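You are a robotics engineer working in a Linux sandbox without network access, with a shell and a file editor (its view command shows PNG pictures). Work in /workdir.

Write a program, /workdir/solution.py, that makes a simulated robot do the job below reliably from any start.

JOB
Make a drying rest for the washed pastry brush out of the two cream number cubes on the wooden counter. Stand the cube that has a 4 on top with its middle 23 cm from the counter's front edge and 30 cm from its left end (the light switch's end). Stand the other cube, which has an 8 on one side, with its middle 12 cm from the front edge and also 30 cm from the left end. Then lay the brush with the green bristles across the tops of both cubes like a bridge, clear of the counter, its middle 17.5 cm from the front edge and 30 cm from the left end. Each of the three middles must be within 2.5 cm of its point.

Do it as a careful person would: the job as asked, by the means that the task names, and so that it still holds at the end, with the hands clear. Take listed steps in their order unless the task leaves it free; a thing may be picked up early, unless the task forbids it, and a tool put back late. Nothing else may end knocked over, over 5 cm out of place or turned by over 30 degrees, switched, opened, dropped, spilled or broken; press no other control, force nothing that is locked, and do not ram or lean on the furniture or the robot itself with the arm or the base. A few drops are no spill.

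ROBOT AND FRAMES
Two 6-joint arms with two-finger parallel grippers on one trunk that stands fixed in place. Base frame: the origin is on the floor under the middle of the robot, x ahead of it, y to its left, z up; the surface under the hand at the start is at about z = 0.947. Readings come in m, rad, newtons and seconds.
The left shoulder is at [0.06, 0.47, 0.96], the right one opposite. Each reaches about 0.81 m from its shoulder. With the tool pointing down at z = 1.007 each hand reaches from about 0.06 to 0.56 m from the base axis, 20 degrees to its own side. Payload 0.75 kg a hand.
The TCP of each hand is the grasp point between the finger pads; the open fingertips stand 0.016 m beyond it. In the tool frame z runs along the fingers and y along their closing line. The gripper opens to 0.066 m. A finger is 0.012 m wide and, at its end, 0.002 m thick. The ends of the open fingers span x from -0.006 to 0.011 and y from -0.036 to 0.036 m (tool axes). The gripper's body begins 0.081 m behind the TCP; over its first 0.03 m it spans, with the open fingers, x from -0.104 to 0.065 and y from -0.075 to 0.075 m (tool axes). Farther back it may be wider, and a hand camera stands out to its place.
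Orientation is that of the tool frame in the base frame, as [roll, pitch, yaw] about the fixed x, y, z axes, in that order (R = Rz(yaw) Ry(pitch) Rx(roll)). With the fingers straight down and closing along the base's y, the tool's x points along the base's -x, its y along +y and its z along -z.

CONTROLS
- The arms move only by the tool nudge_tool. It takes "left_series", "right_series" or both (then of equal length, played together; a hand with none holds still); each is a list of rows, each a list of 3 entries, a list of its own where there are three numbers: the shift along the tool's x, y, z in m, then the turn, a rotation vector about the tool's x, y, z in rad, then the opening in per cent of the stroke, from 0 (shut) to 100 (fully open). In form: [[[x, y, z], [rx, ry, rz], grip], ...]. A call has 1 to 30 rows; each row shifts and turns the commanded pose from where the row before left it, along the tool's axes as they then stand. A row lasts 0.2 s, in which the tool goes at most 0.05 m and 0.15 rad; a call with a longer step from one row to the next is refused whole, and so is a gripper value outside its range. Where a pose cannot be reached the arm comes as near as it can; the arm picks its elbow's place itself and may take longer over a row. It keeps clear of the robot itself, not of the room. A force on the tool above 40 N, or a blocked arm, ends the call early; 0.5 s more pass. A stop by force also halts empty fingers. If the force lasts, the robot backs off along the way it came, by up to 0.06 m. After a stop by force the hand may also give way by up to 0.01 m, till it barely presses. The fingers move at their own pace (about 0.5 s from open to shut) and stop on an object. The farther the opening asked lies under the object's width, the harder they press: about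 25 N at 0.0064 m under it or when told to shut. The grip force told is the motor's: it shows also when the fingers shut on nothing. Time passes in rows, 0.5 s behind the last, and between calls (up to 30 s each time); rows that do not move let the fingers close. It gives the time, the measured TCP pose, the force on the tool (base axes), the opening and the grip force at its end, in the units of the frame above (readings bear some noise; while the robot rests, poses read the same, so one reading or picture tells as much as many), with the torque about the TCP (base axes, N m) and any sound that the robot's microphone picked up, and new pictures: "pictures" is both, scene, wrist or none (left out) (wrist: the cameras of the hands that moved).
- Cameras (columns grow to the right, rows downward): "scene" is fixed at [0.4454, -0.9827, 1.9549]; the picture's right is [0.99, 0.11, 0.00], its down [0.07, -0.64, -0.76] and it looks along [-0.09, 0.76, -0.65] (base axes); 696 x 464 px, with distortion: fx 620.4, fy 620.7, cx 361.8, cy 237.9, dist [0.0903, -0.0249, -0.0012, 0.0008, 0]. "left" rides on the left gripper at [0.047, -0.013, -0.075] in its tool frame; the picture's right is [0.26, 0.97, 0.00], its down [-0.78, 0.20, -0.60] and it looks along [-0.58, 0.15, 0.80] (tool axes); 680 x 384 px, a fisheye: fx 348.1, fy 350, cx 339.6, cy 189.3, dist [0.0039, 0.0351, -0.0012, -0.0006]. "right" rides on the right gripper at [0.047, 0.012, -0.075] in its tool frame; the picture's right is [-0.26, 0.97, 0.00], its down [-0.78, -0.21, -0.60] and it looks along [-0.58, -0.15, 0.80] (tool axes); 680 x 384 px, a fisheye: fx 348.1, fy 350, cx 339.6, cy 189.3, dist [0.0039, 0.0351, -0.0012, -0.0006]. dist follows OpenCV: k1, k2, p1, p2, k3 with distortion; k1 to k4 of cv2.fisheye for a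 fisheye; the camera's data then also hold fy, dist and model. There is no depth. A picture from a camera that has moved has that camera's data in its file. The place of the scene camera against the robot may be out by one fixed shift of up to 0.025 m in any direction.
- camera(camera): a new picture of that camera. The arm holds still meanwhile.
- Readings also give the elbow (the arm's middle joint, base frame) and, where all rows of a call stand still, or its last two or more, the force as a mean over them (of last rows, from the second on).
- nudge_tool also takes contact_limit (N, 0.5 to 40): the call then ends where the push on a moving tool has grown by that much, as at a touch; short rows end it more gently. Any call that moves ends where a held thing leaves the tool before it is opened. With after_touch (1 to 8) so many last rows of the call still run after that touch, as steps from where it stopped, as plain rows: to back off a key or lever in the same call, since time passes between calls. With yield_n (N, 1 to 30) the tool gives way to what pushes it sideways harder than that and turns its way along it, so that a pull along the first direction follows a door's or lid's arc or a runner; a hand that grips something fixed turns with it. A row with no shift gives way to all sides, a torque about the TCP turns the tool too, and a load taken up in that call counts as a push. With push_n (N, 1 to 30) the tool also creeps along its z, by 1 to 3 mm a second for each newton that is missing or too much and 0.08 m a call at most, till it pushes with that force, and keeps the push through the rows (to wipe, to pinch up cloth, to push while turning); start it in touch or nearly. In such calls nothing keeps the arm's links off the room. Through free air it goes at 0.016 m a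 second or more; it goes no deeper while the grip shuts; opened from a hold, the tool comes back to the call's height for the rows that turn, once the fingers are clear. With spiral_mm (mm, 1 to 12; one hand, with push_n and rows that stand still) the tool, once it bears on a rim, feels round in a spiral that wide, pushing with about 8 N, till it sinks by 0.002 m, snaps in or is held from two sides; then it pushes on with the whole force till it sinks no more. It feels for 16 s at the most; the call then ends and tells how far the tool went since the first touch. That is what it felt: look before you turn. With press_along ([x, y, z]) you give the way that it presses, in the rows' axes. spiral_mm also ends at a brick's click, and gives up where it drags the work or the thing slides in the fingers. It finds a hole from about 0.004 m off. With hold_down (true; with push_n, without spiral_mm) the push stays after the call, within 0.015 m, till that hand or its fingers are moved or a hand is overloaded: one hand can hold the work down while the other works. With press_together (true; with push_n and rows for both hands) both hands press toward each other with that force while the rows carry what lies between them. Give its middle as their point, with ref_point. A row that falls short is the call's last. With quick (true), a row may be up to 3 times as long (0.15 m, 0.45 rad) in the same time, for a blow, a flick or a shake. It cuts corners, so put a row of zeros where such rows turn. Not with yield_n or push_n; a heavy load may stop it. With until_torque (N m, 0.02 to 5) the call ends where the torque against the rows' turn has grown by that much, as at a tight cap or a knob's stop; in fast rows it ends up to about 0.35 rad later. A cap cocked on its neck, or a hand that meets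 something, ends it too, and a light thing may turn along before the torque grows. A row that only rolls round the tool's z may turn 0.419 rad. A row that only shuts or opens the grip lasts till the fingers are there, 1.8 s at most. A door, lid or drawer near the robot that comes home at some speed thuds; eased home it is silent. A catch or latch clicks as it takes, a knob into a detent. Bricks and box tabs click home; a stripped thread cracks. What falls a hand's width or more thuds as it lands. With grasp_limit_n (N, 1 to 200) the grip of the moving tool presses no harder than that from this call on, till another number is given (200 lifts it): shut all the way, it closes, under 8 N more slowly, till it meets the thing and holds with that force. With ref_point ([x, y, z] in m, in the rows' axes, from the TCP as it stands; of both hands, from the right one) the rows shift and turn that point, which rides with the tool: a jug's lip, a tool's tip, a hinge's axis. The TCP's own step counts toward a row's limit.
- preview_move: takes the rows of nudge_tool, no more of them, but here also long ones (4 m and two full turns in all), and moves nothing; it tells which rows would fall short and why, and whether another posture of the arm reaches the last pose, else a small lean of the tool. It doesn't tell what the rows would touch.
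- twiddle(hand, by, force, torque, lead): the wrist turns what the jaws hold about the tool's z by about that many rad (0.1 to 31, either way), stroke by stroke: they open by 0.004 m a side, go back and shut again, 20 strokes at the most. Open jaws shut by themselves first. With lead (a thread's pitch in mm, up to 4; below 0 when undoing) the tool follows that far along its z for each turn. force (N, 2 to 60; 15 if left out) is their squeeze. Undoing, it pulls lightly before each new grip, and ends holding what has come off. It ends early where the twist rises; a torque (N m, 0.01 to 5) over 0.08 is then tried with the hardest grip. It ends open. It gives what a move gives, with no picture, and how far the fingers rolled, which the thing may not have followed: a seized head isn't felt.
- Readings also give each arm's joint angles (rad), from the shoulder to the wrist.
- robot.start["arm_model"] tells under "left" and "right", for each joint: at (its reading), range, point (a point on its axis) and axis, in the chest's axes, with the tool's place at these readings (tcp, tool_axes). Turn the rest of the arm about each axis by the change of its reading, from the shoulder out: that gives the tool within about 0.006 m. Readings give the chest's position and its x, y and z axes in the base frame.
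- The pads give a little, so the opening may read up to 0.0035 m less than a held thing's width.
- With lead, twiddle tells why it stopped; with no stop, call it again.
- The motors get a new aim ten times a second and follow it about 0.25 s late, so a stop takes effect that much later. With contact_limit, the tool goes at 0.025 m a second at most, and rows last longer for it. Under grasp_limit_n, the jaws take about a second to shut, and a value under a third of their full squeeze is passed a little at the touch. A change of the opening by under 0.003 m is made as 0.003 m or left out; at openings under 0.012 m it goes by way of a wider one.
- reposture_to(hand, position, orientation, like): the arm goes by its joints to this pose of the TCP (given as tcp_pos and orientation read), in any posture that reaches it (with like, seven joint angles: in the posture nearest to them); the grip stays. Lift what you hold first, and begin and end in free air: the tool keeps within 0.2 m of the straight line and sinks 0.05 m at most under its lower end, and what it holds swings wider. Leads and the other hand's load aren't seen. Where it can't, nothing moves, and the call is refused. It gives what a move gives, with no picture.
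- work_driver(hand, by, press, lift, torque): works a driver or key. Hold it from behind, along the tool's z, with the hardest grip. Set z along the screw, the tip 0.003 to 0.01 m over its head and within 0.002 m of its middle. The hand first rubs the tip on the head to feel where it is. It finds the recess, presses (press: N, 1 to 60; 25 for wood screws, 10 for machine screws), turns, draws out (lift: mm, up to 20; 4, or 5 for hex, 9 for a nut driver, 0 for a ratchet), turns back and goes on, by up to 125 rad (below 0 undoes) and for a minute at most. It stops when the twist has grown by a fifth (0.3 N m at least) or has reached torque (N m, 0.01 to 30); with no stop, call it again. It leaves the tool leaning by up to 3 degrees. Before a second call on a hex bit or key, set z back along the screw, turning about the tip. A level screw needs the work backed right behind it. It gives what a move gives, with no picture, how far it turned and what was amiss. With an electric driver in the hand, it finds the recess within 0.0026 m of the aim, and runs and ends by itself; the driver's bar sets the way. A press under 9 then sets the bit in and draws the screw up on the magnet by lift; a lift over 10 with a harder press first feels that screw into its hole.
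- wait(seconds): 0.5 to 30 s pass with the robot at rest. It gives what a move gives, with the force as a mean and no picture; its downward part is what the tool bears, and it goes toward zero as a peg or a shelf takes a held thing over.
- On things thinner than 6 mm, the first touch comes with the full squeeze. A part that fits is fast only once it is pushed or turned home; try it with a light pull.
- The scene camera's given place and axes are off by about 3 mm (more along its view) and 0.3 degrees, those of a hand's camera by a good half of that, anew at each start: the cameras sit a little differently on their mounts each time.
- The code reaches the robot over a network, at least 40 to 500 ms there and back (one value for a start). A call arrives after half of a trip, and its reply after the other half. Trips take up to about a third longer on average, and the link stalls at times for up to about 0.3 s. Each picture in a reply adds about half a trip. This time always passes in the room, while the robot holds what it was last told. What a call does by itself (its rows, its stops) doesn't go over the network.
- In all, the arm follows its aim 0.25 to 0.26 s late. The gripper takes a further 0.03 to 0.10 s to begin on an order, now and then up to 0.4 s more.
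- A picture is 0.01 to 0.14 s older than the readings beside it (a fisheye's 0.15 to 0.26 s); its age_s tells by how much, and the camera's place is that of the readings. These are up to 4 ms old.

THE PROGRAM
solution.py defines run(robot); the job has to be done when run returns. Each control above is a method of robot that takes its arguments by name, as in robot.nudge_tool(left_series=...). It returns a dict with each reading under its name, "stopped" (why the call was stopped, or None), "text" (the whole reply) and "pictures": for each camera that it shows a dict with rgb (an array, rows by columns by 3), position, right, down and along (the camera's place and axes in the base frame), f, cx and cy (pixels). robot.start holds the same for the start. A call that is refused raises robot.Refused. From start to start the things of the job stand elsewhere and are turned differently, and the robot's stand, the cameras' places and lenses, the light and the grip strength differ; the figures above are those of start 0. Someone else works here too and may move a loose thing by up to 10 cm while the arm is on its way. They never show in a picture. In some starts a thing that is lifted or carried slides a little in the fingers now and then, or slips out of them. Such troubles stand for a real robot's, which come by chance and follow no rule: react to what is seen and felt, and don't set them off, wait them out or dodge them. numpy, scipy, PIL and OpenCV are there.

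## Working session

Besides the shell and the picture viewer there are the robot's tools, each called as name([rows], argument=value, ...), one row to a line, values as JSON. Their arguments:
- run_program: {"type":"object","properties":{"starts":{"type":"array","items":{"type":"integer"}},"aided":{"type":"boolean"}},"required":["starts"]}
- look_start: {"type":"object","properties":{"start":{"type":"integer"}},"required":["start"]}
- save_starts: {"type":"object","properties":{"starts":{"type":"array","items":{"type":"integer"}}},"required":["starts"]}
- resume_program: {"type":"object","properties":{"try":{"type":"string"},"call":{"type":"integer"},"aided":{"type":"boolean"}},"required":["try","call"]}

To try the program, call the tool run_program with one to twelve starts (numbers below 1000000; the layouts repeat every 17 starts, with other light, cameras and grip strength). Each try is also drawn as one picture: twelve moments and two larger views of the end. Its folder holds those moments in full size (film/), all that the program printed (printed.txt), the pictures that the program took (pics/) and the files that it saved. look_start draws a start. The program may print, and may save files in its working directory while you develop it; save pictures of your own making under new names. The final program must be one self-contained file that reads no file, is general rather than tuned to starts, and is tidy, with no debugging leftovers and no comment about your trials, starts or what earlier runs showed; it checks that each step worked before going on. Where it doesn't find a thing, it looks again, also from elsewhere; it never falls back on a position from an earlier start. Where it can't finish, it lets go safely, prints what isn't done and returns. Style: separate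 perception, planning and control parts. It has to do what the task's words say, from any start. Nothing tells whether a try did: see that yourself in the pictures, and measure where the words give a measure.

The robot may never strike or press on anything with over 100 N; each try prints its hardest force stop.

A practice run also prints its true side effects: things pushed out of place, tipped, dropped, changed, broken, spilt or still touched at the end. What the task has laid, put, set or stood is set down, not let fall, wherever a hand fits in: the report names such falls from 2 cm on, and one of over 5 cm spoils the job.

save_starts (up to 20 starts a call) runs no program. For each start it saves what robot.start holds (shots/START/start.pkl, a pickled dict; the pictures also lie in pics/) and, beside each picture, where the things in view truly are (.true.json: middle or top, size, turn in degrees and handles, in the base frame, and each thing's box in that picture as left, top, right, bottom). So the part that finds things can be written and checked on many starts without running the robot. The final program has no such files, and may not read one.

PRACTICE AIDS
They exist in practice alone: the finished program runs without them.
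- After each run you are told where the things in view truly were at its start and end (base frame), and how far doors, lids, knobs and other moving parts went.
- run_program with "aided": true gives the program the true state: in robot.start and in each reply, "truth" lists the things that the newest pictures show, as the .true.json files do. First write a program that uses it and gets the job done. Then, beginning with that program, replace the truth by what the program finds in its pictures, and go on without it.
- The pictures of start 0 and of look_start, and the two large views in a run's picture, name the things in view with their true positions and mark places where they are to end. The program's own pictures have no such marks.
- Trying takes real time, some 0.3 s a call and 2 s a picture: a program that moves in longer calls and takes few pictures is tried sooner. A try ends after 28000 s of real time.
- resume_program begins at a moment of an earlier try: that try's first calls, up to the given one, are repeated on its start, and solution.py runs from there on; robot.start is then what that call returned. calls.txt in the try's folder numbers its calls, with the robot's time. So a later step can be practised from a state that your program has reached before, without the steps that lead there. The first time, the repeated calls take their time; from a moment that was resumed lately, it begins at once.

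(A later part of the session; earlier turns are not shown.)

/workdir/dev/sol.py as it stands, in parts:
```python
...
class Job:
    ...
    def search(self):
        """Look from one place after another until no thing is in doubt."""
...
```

run_program(starts=[1,5,12,13,16,18,22,29,30,33], aided=true)

```text
start 1: the program ran to its end; ended at 362 s after 302 calls; force stops 0; side effects: none; picture: runs/016_start1/film.png
truly, at the start (base frame, m): left date cube middle [0.442, 0.489, 0.972], turned 167.0 degrees; right date cube middle [0.423, -0.011, 0.972], turned 2.0 degrees; pastry brush middle [0.36, 0.187, 0.953], turned 180.0 degrees
truly, at the end (base frame, m): left date cube middle [0.481, 0.33, 0.972], turned -180.0 degrees; right date cube middle [0.376, 0.327, 0.972], turned 90.0 degrees; pastry brush middle [0.426, 0.332, 1.002], turned -178.0 degrees
truly, parts that move: kitty tin lid turns from 0 (shut) to 80 (open) degrees: -0 at the start, -0 to -0 on the way, -0 at the end; left freezer door turns from 0 (shut) to 102 (open) degrees: 0 at the start, 0 to 0 on the way, 0 at the end
Looking again: the brush left the fingers.

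start 5: the program ran to its end; ended at 279 s after 219 calls; force stops 0; side effects: none; picture: runs/016_start5/film.png
truly, at the start (base frame, m): left date cube middle [0.501, 0.401, 0.972], turned 19.0 degrees; right date cube middle [0.485, 0.026, 0.972], turned -84.0 degrees; pastry brush middle [0.4, 0.13, 0.953], turned 180.0 degrees
truly, at the end (base frame, m): left date cube middle [0.482, 0.273, 0.972], turned -2.0 degrees; right date cube middle [0.364, 0.28, 0.972], turned -3.0 degrees; pastry brush middle [0.424, 0.28, 1.003], turned 177.0 degrees
truly, parts that move: kitty tin lid turns from 0 (shut) to 80 (open) degrees: -0 at the start, -0 to -0 on the way, -0 at the end
Looking again: the brush left the fingers.
Looking again: the brush left the fingers.

start 12: the program ran to its end; ended at 658 s after 538 calls; force stops 0; side effects: pastry brush was dropped, not set down; pastry brush was let fall 7 cm into its place; picture: runs/016_start12/film.png
truly, at the start (base frame, m): left date cube middle [0.292, 0.825, 0.972], turned 140.0 degrees; fridge counter top [0.792, 0.368, 0.947], turned -135.0 degrees; right date cube middle [0.6, 0.462, 0.972], turned -111.0 degrees; pastry brush middle [0.455, 0.474, 0.953], turned -135.0 degrees
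truly, at the end (base frame, m): left date cube middle [0.389, 0.716, 0.972], turned 135.0 degrees; fridge counter top [0.792, 0.368, 0.947], turned -135.0 degrees; right date cube middle [0.161, 0.779, 0.972], turned -1.0 degrees; pastry brush middle [0.356, 0.634, 0.962], turned -136.0 degrees
truly, parts that move: left freezer door turns from 0 (shut) to 102 (open) degrees: 0 at the start, 0 to 0 on the way, 0 at the end; kitty tin lid turns from 0 (shut) to 80 (open) degrees: -0 at the start, -0 to -0 on the way, -0 at the end; middle freezer door turns from 0 (shut) to 102 (open) degrees: 0 at the start, 0 to 0 on the way, 0 at the end
Looking again: the brush left the fingers.
Looking again: the brush is not seen where it was.
Looking again: the brush is not seen where it was.
Looking again: the brush is not seen where it was.
Looking again: the brush is not seen where it was.
Looking again: the brush is not seen where it was.
Looking again: the brush is not seen where it was.
Looking again: the brush is not seen where it was.
Looking again: the brush is not seen where it was.
Looking again: the brush is not seen where it was.
Looking again: the brush is not seen where it was.
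Looking again: the brush is not seen where it was.
Looking again: the brush is not seen where it was.
Looking again: the brush is not seen where it was.
Looking again: the brush is not seen where it was.
Looking again: the brush is not seen where it was.
Looking again: the brush is not seen where it was.
Looking again: the brush is not seen where it was.
Looking again: the brush is not seen where it was.
Looking again: the brush is not seen where it was.
Looking again: the brush is not seen where it was.
Looking again: the brush is not seen where it was.
Looking again: the brush is not seen where it was.
Looking again: the brush is not seen where it was.
Looking again: the brush is not seen where it was.
Looking again: the brush is not seen where it was.
Looking again: the brush is not seen where it was.
Stopping: too many attempts.
Not done: the cube with the 8 on a side is not known to be in its place.
Not done: the brush is not known to be in its place.

start 13: the program ran to its end; ended at 317 s after 296 calls; force stops 0; side effects: pastry brush was dropped, not set down; pastry brush was let fall 7 cm into its place; picture: runs/016_start13/film.png
truly, at the start (base frame, m): left date cube middle [0.474, 0.345, 0.972], turned 7.0 degrees; fridge counter top [0.52, -0.3, 0.947], turned -180.0 degrees; right date cube middle [0.41, -0.032, 0.972], turned 58.0 degrees; pastry brush middle [0.401, 0.063, 0.953], turned 180.0 degrees
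truly, at the end (base frame, m): left date cube middle [0.481, 0.232, 0.972], turned -1.0 degrees; fridge counter top [0.52, -0.3, 0.947], turned -180.0 degrees; right date cube middle [0.372, 0.231, 0.972], turned 180.0 degrees; pastry brush middle [0.422, 0.234, 1.003], turned -179.0 degrees
Looking again: the brush left the fingers.

start 16: the program ran to its end; ended at 433 s after 356 calls; force stops 1, the hardest at 44 N; side effects: none; picture: runs/016_start16/film.png
truly, at the start (base frame, m): left date cube middle [0.484, 0.411, 0.972], turned -171.0 degrees; fridge counter top [0.52, -0.25, 0.947], turned -180.0 degrees; right date cube middle [0.441, 0.044, 0.972], turned 110.0 degrees; pastry brush middle [0.388, 0.178, 0.953], turned 180.0 degrees
truly, at the end (base frame, m): left date cube middle [0.48, 0.281, 0.972], turned -180.0 degrees; fridge counter top [0.52, -0.25, 0.947], turned -180.0 degrees; right date cube middle [0.374, 0.282, 0.972], turned -91.0 degrees; pastry brush middle [0.421, 0.29, 1.002], turned -180.0 degrees
truly, parts that move: kitty tin lid turns from 0 (shut) to 80 (open) degrees: -0 at the start, -0 to -0 on the way, -0 at the end; left freezer door turns from 0 (shut) to 102 (open) degrees: 0 at the start, 0 to 0 on the way, 0 at the end
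Looking again: the brush left the fingers.
Looking again: the left arm was stopped.
Looking again: the brush left the fingers.
Looking again: the brush left the fingers.

start 18: the program ran to its end; ended at 178 s after 172 calls; force stops 0; side effects: none; picture: runs/016_start18/film.png
truly, at the start (base frame, m): left date cube middle [0.442, 0.489, 0.972], turned 167.0 degrees; right date cube middle [0.423, -0.011, 0.972], turned 2.0 degrees; pastry brush middle [0.36, 0.187, 0.953], turned 180.0 degrees
truly, at the end (base frame, m): left date cube middle [0.483, 0.327, 0.972], turned -179.0 degrees; right date cube middle [0.362, 0.334, 0.972], turned 91.0 degrees; pastry brush middle [0.426, 0.329, 1.003], turned 178.0 degrees
truly, parts that move: kitty tin lid turns from 0 (shut) to 80 (open) degrees: -0 at the start, -0 to -0 on the way, -0 at the end
Looking again: the brush left the fingers.

start 22: the program ran to its end; ended at 374 s after 301 calls; force stops 0; side effects: none; picture: runs/016_start22/film.png
truly, at the start (base frame, m): left date cube middle [0.501, 0.401, 0.972], turned 19.0 degrees; fridge counter top [0.52, -0.25, 0.947], turned -180.0 degrees; right date cube middle [0.485, 0.026, 0.972], turned -84.0 degrees; pastry brush middle [0.4, 0.13, 0.953], turned 180.0 degrees
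truly, at the end (base frame, m): left date cube middle [0.479, 0.273, 0.972], turned -2.0 degrees; fridge counter top [0.52, -0.25, 0.947], turned -180.0 degrees; right date cube middle [0.371, 0.281, 0.972], turned 0.0 degrees; pastry brush middle [0.423, 0.283, 1.002], turned 178.0 degrees
truly, parts that move: left freezer door turns from 0 (shut) to 102 (open) degrees: 0 at the start, 0 to 0 on the way, 0 at the end; kitty tin lid turns from 0 (shut) to 80 (open) degrees: -0 at the start, -0 to -0 on the way, -0 at the end
Looking again: the brush left the fingers.

start 29: the program ran to its end; ended at 414 s after 363 calls; force stops 0; side effects: none; picture: runs/016_start29/film.png
truly, at the start (base frame, m): left date cube middle [0.292, 0.825, 0.972], turned 140.0 degrees; fridge counter top [0.792, 0.368, 0.947], turned -135.0 degrees; right date cube middle [0.6, 0.462, 0.972], turned -111.0 degrees; pastry brush middle [0.455, 0.474, 0.953], turned -135.0 degrees
truly, at the end (base frame, m): left date cube middle [0.389, 0.721, 0.972], turned 135.0 degrees; fridge counter top [0.792, 0.368, 0.947], turned -135.0 degrees; right date cube middle [0.311, 0.644, 0.972], turned 45.0 degrees; pastry brush middle [0.343, 0.68, 1.002], turned -136.0 degrees
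truly, parts that move: left freezer door turns from 0 (shut) to 102 (open) degrees: 0 at the start, 0 to 0 on the way, 0 at the end; kitty tin lid turns from 0 (shut) to 80 (open) degrees: -0 at the start, -0 to -0 on the way, -0 at the end; middle freezer door turns from 0 (shut) to 102 (open) degrees: 0 at the start, 0 to 0 on the way, 0 at the end
Looking again: the brush left the fingers.
Stopping: the cube with the 8 on a side not found.
Not done: the cube with the 8 on a side is not known to be in its place.

start 30: the program ran to its end; ended at 649 s after 528 calls; force stops 0; side effects: pastry brush was let fall 3 cm into its place; picture: runs/016_start30/film.png
truly, at the start (base frame, m): left date cube middle [0.474, 0.345, 0.972], turned 7.0 degrees; fridge counter top [0.52, -0.3, 0.947], turned -180.0 degrees; right date cube middle [0.41, -0.032, 0.972], turned 58.0 degrees; pastry brush middle [0.401, 0.063, 0.953], turned 180.0 degrees
truly, at the end (base frame, m): left date cube middle [0.488, 0.243, 0.972], turned -5.0 degrees; fridge counter top [0.52, -0.3, 0.947], turned -180.0 degrees; right date cube middle [0.364, 0.433, 0.972], turned -180.0 degrees; pastry brush middle [0.409, 0.213, 0.962], turned 179.0 degrees
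truly, parts that move: left freezer door turns from 0 (shut) to 102 (open) degrees: 0 at the start, 0 to 0 on the way, 0 at the end
Looking again: the brush left the fingers.
Looking again: the fingers missed the cube with the 8 on a side.
Looking again: the brush is not seen where it was.
Looking again: the brush is not seen where it was.
Looking again: the brush is not seen where it was.
Looking again: the brush is not seen where it was.
Looking again: the brush is not seen where it was.
Looking again: the brush is not seen where it was.
Looking again: the brush is not seen where it was.
Looking again: the brush is not seen where it was.
Looking again: the brush is not seen where it was.
Looking again: the brush is not seen where it was.
Looking again: the brush is not seen where it was.
Looking again: the brush is not seen where it was.
Looking again: the brush is not seen where it was.
Looking again: the brush is not seen where it was.
Looking again: the brush is not seen where it was.
Looking again: the brush is not seen where it was.
Looking again: the brush is not seen where it was.
Looking again: the brush is not seen where it was.
Looking again: the brush is not seen where it was.
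Looking again: the brush is not seen where it was.
Looking again: the brush is not seen where it was.
Looking again: the brush is not seen where it was.
Looking again: the brush is not seen where it was.
Looking again: the brush is not seen where it was.
Stopping: too many attempts.
Not done: the cube with the 8 on a side is not known to be in its place.
Not done: the brush is not known to be in its place.

start 33: the program ran to its end; ended at 187 s after 174 calls; force stops 0; side effects: none; picture: runs/016_start33/film.png
truly, at the start (base frame, m): left date cube middle [0.484, 0.411, 0.972], turned -171.0 degrees; fridge counter top [0.52, -0.25, 0.947], turned -180.0 degrees; right date cube middle [0.441, 0.044, 0.972], turned 110.0 degrees; pastry brush middle [0.388, 0.178, 0.953], turned 180.0 degrees
truly, at the end (base frame, m): left date cube middle [0.479, 0.281, 0.972], turned -180.0 degrees; fridge counter top [0.52, -0.25, 0.947], turned -180.0 degrees; right date cube middle [0.372, 0.286, 0.972], turned -179.0 degrees; pastry brush middle [0.422, 0.285, 1.003], turned 177.0 degrees
Looking again: the brush left the fingers.
```

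```bash
cd /workdir && for s in 1 5 12 13 16 18 22 29 30 33; do echo "== $s $(grep DROP runs/016_start$s/log.txt)"; sed -n '/DROP/,$p' runs/016_start$s/log.txt | awk '/^TRANSFER/{printf "%s/%s%s ", substr($2,1,1), $4, ($6=="goal=True"?"G":"")} /^!! mishap in transfer/{printf "! "}' | cut -c1-110; echo; sed -n '/DROP/,$p' runs/016_start$s/log.txt | grep -m1 LOOK | cut -c1-130; done; sed -n '/DROP/,$p' runs/016_start13/log.txt | grep -v "^    #" | tail -22 | cut -c1-140
```

```text
== 1 DROP at [  8. -30.   0.]
! e/t0 b/t43 e/t0G b/t11G 

  LOOK #124 f:ls (230,303) e[ 6 -2  0] e:ls (114,299) e[ 5 -2  0] b:ls (206,370) e[ 8 -1  0] | corner 256 631 0.1 []
== 5 DROP at [  2. -18.   0.]
! b/t0G 

  LOOK #168 f:ls (232,310) e[ 1 -2  0] b:ls (178,321) e[ 1 -2  0] | corner 252 582 -0.3 []
== 12 DROP at [-24. -27.   0.]
! e/t0 b/t11 ! b/t23 ! b/t0 ! b/t11 ! b/t23 ! b/t11 ! b/t0 ! b/t23 ! b/t11 ! b/t0 ! b/t23 ! b/t11 ! b/t0 ! b/t

  LOOK #123 e:ls (121,301) e[1 1 0] f:ls (230,302) e[1 2 0] b:s (143,330) e[ -4   2 -10] | corner 14 768 45.1 []
== 13 DROP at [-18. -45.   0.]
! e/t0 b/t11 e/t0G b/t11G 

  LOOK #124 f:ls (230,302) e[ 0 -3  0] e:ls (121,296) e[ 0 -4  0] b:ls (158,347) e[ 1 -3 -1] | corner 252 532 -0.3 []
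== 16 DROP at [-23. -17.   0.]
! b/t11G e/t0 ! e/t14 b/t11 ! b/t23 ! b/t34 e/t14G b/t34G 

  LOOK #114 f:ls (229,303) e[1 3 0] e:ls (117,302) e[0 1 0] b:l (151,318) e[1 1 0] | corner 250 585 0.4 []
== 18 DROP at [-19. -12.   0.]
! b/t11G 

  LOOK #120 e:ls (110,297) e[7 3 0] f:ls (233,302) e[7 5 0] b:ls (156,315) e[7 3 0] | corner 259 635 -0.2 []
== 22 DROP at [ -1. -28.   0.]
! e/t0 b/t23 e/t0G b/t0G 

  LOOK #135 e:ls (118,305) e[1 1 0] b:ls (171,371) e[2 1 0] f:l (231,309) e[2 2 0] | corner 247 582 0.5 []
== 29 DROP at [  5. -29.   0.]
! e/t0 b/t23 e/t0G b/t11G b/t11G 

  LOOK #125 e:ls (122,299) e[2 0 0] f:ls (234,300) e[ 1 -1  0] b:ls (184,352) e[1 1 0] | corner 12 766 45.2 []
== 30 DROP at [-19. -21.   0.]
! b/t11G e/t0 ! e/t14 b/t11 ! b/t0 ! b/t34 ! b/t11 ! b/t23 ! b/t0 ! b/t34 ! b/t43 ! b/t11 ! b/t23 ! b/t0 ! b/t

  LOOK #124 f:ls (236,298) e[2 2 0] e:ls (122,293) e[0 1 0] b:l (158,318) e[2 1 0] | corner 250 537 0.1 []
== 33 DROP at [ -9. -21.   0.]
! b/t11G 

  LOOK #117 f:ls (230,302) e[ 1 -2  0] b:ls (160,320) e[ 1 -3  0] e:l (123,297) e[ 1 -2  0] | corner 251 582 -0.2 []
  LOOK #215 f:s (231,302) e[ 1 -2  0] e:ls (112,142) e[ 0 -1  0] b:s (137,461) e[ 3 -5 -1] | corner 252 533 -0.1 []
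  LOOK #219 f:s (230,303) e[ 1 -3  0] b:s (136,462) e[ 3 -6 -1] e:l (113,141) e[ 1 -1  0] | corner 252 533 -0.1 []
TAKE 
CARRY 
  LOOK #227 f:ls (230,303) e[ 1 -3  0] b:s (136,462) e[ 3 -6 -1] | corner 252 533 -0.1 ['eight']
SET_DOWN 
TOUCH_DOWN (np.float64(0.9983753686658948), np.float64(0.9683753686658948))
  LOOK #242 f:ls (231,303) e[ 1 -4  0] e:ls (122,304) e[ 1 -3  0] b:ls (135,460) e[ 2 -5 -1] | corner 252 532 -0.1 []
TRANSFER brush left t11 h-30>0 goal=True end [0.427 0.23  1.002]
  LOOK #246 f:ls (231,303) e[ 1 -4  0] e:ls (121,305) e[ 1 -4  0] b:ls (136,461) e[ 2 -5 -1] | corner 252 532 -0.1 []
  LOOK #250 f:ls (231,303) e[ 1 -4  0] b:ls (134,460) e[ 0 -5 -1] | corner 252 531 -0.1 []
TOUCH_DOWN (np.float64(0.9792704198918203), np.float64(0.9492704198918203))
  LOOK #265 f:s (230,302) e[ 1 -3  0] b:ls (136,461) e[ 2 -6 -1] | corner 252 531 -0.2 []
TAKE 
CARRY 
  LOOK #273 f:s (230,301) e[ 1 -2  0] e:s (121,304) e[ 0 -4  0] | corner 252 531 -0.2 ['brush']
SET_DOWN 
TOUCH_DOWN (np.float64(1.0287219294939147), np.float64(0.9987219294939148))
  LOOK #289 f:ls (230,302) e[ 1 -3  0] e:s (120,304) e[-1 -3  0] b:ls (173,300) e[ 3 -3  0] | corner 252 531 -0.2 []
FINAL_CHECK 
  LOOK #292 f:ls (231,303) e[ 1 -4  0] e:s (120,304) e[-1 -3  0] b:ls (173,300) e[ 2 -3  0] | corner 252 531 -0.2 []
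  LOOK #296 f:s (231,301) e[ 1 -2  0] e:ls (121,302) e[ 0 -2  0] b:s (173,300) e[ 3 -3  0] | corner 252 532 -0.2 []
```

```bash
cd /workdir && python - <<'E'
import glob,re,cv2,numpy as np
ims=[]
for s in (12,30):
    L=open(f'runs/016_start{s}/log.txt').read().split('DROP')[1]
    fs=sorted(glob.glob(f'runs/016_start{s}/pics/*_left.png'))
    k=int(re.search(r'LOOK #(\d+)',L)[1])
    a=[f for f in fs if int(f.split('/')[-1][:3])>=k][0]
    ims.append(np.hstack([cv2.imread(a),cv2.imread(fs[-2])]))
cv2.imwrite('dev/o.png',np.vstack(ims))
E
```

```text
(no output)
```

View /workdir/dev/o.png

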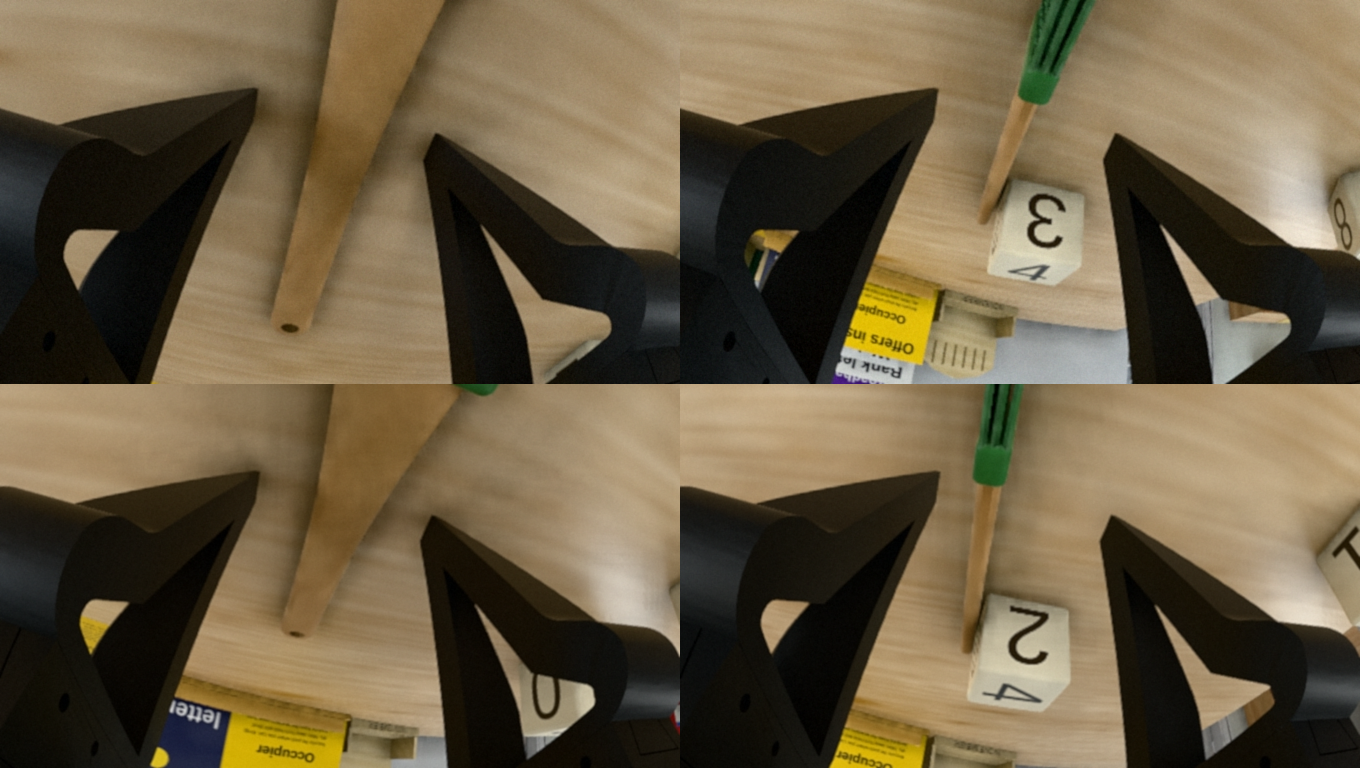

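```bash
cd /workdir && for s in 30 16; do echo "== $s"; sed -n '/DROP/,$p' runs/016_start$s/log.txt | sed -n '8,36p' | grep -v "n1 d3 " | sed 's/| corner.*//; s/np.float64//g' | cut -c1-125; done; echo == 29; sed -n '/DROP/,$p' runs/016_start29/log.txt | grep "LOOK\|TRANSFER\|FINAL" | sed 's/| corner[^[]*//' | tail -28 | head -16 | cut -c1-120
```

```text
== 30
    #121 t151 l n10 d145 read [ 298.   226.2 1156.2] h-3 t24 F[2.7, -1.7, -7.0] w65.7 
  LOOK #124 f:ls (236,298) e[2 2 0] e:ls (122,293) e[0 1 0] b:l (158,318) e[2 1 0] 
TRANSFER brush left t11 h-4>-2 goal=True end [0.427 0.239 1.002]
    #125 t155 l n3 d51 read [ 317.6  227.4 1121.4] h-2 t14 F[-8.6, 8.7, -10.0] w51.7 
  LOOK #128 e:ls (122,293) e[0 2 0] f:ls (234,298) e[-1  2  0] b:s (137,275) e[-19  44 -50] 
TRANSFER eight left t0 h1>0 goal=False end [0.48  0.437 0.972]
    #129 t159 l n3 d64 read [ 343.2  239.8 1068. ] h4 t2 F[-1.1, 0.0, 4.0] w65.7 
  LOOK #132 f:ls (236,296) e[1 4 0] e:ls (121,293) e[-1  2  0] b:s (137,274) e[-19  45 -50] 
    #133 t163 l n3 d39 read [ 354.   242.3 1030.2] h4 t1 F[-1.1, -1.1, 6.4] w65.7 
  LOOK #136 e:ls (121,293) e[-1  2  0] f:ls (236,296) e[1 4 0] b:s (138,274) e[-18  45 -50] 
    #137 t169 l n11 d51 read [369.  236.9 996.8] h3 t1 F[-5.1, -1.1, 24.6] w65.9 
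  LOOK #140 f:ls (234,298) e[0 2 0] b:s (154,317) e[ -4  13 -10] e:l (126,291) e[-1  3 -1] 
TAKE 
    #141 t177 l n1 d0 read [373.  237.3 996.7] h4 t2 F[-1.1, -0.8, 22.0] w60.1 
!! mishap in take the fingers missed the cube with the 8 on a side
!! mishap in transfer the fingers missed the cube with the 8 on a side
WITHDRAW 
    #142 t178 l n1 d0 read [373.1 237.5 996.4] h4 t2 F[-6.3, 2.9, 17.2] w65.9 
    #143 t179 l n1 d15 read [374.1 242.  999.9] h4 t1 F[-9.1, 7.3, 3.6] w65.9 
    #144 t181 l n8 d119 read [ 308.6  237.4 1077.2] h4 t-0 F[2.7, -1.3, -7.3] w65.9 
  LOOK #147 f:ls (238,290) e[1 4 0] e:ls (129,289) e[0 3 0] b:s (156,315) e[ -3   8 -10] 
TRANSFER eight left t14 h-91>0 goal=False end [0.36  0.437 0.972]
    #148 t189 l n19 d95 read [ 376.6  297.7 1075.9] h-89 t13 F[-10.2, 3.4, -6.5] w65.9 
  LOOK #151 e:ls (129,286) e[0 5 0] f:ls (236,288) e[-1  7  0] b:s (154,316) e[ -4   8 -10] 
    #152 t193 l n4 d51 read [ 380.9  278.1 1034.6] h-88 t12 F[1.0, 0.4, 6.3] w65.9 
  LOOK #155 f:ls (237,291) e[0 3 0] e:ls (128,288) e[-1  4  0] b:s (154,315) e[ -4   9 -10] 
    #156 t199 l n13 d62 read [380.6 246.1 979.1] h-88 t12 F[0.8, 1.5, 6.4] w65.9 
  LOOK #159 f:s (237,289) e[0 5 0] b:s (155,316) e[ -3   8 -10] e:l (128,289) e[-1  4  0] 
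TAKE 
== 16
    #111 t145 l n8 d118 read [ 333.6  282.1 1155.6] h-10 t1 F[0.8, 0.9, -9.1] w66.0 
  LOOK #114 f:ls (229,303) e[1 3 0] e:ls (117,302) e[0 1 0] b:l (151,318) e[1 1 0] 
TRANSFER brush left t11 h-9>0 goal=True end [0.426 0.285 1.002]
    #115 t149 l n3 d51 read [ 317.7  283.2 1111.8] h-9 t12 F[11.1, -7.2, 7.8] w51.9 
  LOOK #118 f:ls (229,302) e[1 4 0] e:s (114,302) e[-3  1  0] b:s (131,233) e[-19  85 -50] 
TRANSFER eight left t0 h-77>-45 goal=False end [0.364 0.126 0.972]
    #119 t157 l n14 d72 read [ 355.6  315.  1066.1] h-76 t-1 F[-11.5, 5.5, -7.7] w66.0 
  LOOK #122 f:s (230,303) e[3 3 0] e:ls (116,302) e[0 1 0] b:s (131,234) e[-19  84 -50] 
    #123 t161 l n4 d42 read [ 372.1  302.1 1033.2] h-87 t-1 F[0.8, 1.3, 6.4] w66.0 
  LOOK #126 e:ls (116,303) e[0 1 0] f:s (229,304) e[2 3 0] b:s (131,235) e[-19  84 -50] 
    #127 t167 l n12 d56 read [ 372.3  290.8 1003.3] h-88 t-1 F[-1.8, 0.8, 0.0] w66.0 stopped in row 11 (left hand): the force
!! mishap in transfer the left arm was stopped
WITHDRAW 
    #128 t167 l n1 d0 read [ 372.2  290.7 1003.4] h-88 t-1 F[-3.7, 0.4, -0.9] w66.0  stops so far: 1, the hardest at 44 N
    #129 t168 l n1 d15 read [ 371.2  292.4 1018.6] h-88 t-1 F[-11.4, 5.7, -6.5] w66.0  stops so far: 1, the hardest at 44 N
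    #130 t171 l n8 d118 read [ 372.7  360.2 1105.1] h-88 t-2 F[0.4, -1.4, -8.6] w66.0  stops so far: 1, the hardest at 44 N
  LOOK #133 f:s (230,303) e[3 4 0] e:ls (127,307) e[1 0 0] b:ls (117,369) e[2 1 0] 
TRANSFER eight left t14 h-87>1 goal=False end [0.361 0.447 0.972]
    #134 t175 l n3 d54 read [ 379.3  331.7 1066. ] h-87 t13 F[13.1, -5.2, 5.8] w66.0  stops so far: 1, the hardest at 44 N
  LOOK #137 f:ls (228,305) e[1 3 0] e:ls (127,306) e[2 1 0] b:s (117,369) e[3 0 0] 
    #138 t179 l n3 d43 read [ 376.9  312.4 1037.2] h-88 t13 F[1.6, 0.1, 6.9] w66.0  stops so far: 1, the hardest at 44 N
    #139 t180 l n2 d9 read [ 377.7  309.4 1028.1] h-88 t13 F[1.6, 0.6, 6.7] w66.0  stops so far: 1, the hardest at 44 N
  LOOK #142 f:ls (228,305) e[2 3 0] e:ls (126,306) e[2 1 0] b:s (117,370) e[3 0 0] 
    #143 t186 l n12 d56 read [379.1 280.7 979.9] h-88 t13 F[2.4, 0.1, 6.5] w66.0  stops so far: 1, the hardest at 44 N
  LOOK #146 f:s (231,303) e[5 4 0] e:ls (126,307) e[1 1 0] b:s (117,370) e[3 1 0] 
TAKE 
    #147 t190 l n1 d0 read [378.8 280.3 978.9] h-88 t13 F[-3.9, 3.3, 1.3] w49.3  stops so far: 1, the hardest at 44 N
CARRY 
    #148 t191 l n3 d31 read [376.5 280.4 995.9] h-89 t12 F[-1.5, 0.6, -8.7] w49.3  stops so far: 1, the hardest at 44 N
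== 29
  LOOK #225 f:s (234,302) e[ 3 -1  0] b:s (141,462) e[5 0 0] ['eight']
  LOOK #240 f:ls (234,301) e[ 3 -1  0] e:ls (124,300) e[ 2 -1  0] b:s (141,462) e[5 0 0] []
TRANSFER brush left t11 h16>44 goal=True end [0.351 0.681 1.002]
  LOOK #244 e:ls (124,300) e[3 0 0] f:s (234,302) e[ 3 -1  0] b:ls (141,463) e[6 0 0] []
  LOOK #249 e:s (125,300) e[3 0 0] f:s (234,302) e[ 4 -1  0] b:ls (163,513) e[6 0 0] []
TRANSFER brush left t11 h16>44 goal=True end [0.351 0.681 1.002]
  LOOK #255 e:ls (124,300) e[ 2 -1  0] f:ls (234,302) e[ 3 -1  0] b:ls (163,513) e[ 6 -1  0] []
  LOOK #260 f:s (234,302) e[4 0 0] e:s (125,299) e[2 1 0] b:ls (163,513) e[6 0 0] []
  LOOK #272 e:s (125,300) e[3 1 0] f:s (234,302) e[3 0 0] b:ls (163,513) e[6 0 0] []
  LOOK #280 f:s (233,301) e[ 2 -1  0] ['brush']
  LOOK #297 b:ls (175,298) e[5 2 0] f:l (237,302) e[6 2 0] []
FINAL_CHECK 
  LOOK #300 b:ls (175,298) e[5 2 0] f:l (237,302) e[6 2 0] ['eight']
  LOOK #304 b:ls (176,298) e[5 2 0] ['eight']
  LOOK #308 f:ls (235,301) e[4 1 0] ['eight']
  LOOK #312 b:ls (175,298) e[5 2 0] ['eight']
```

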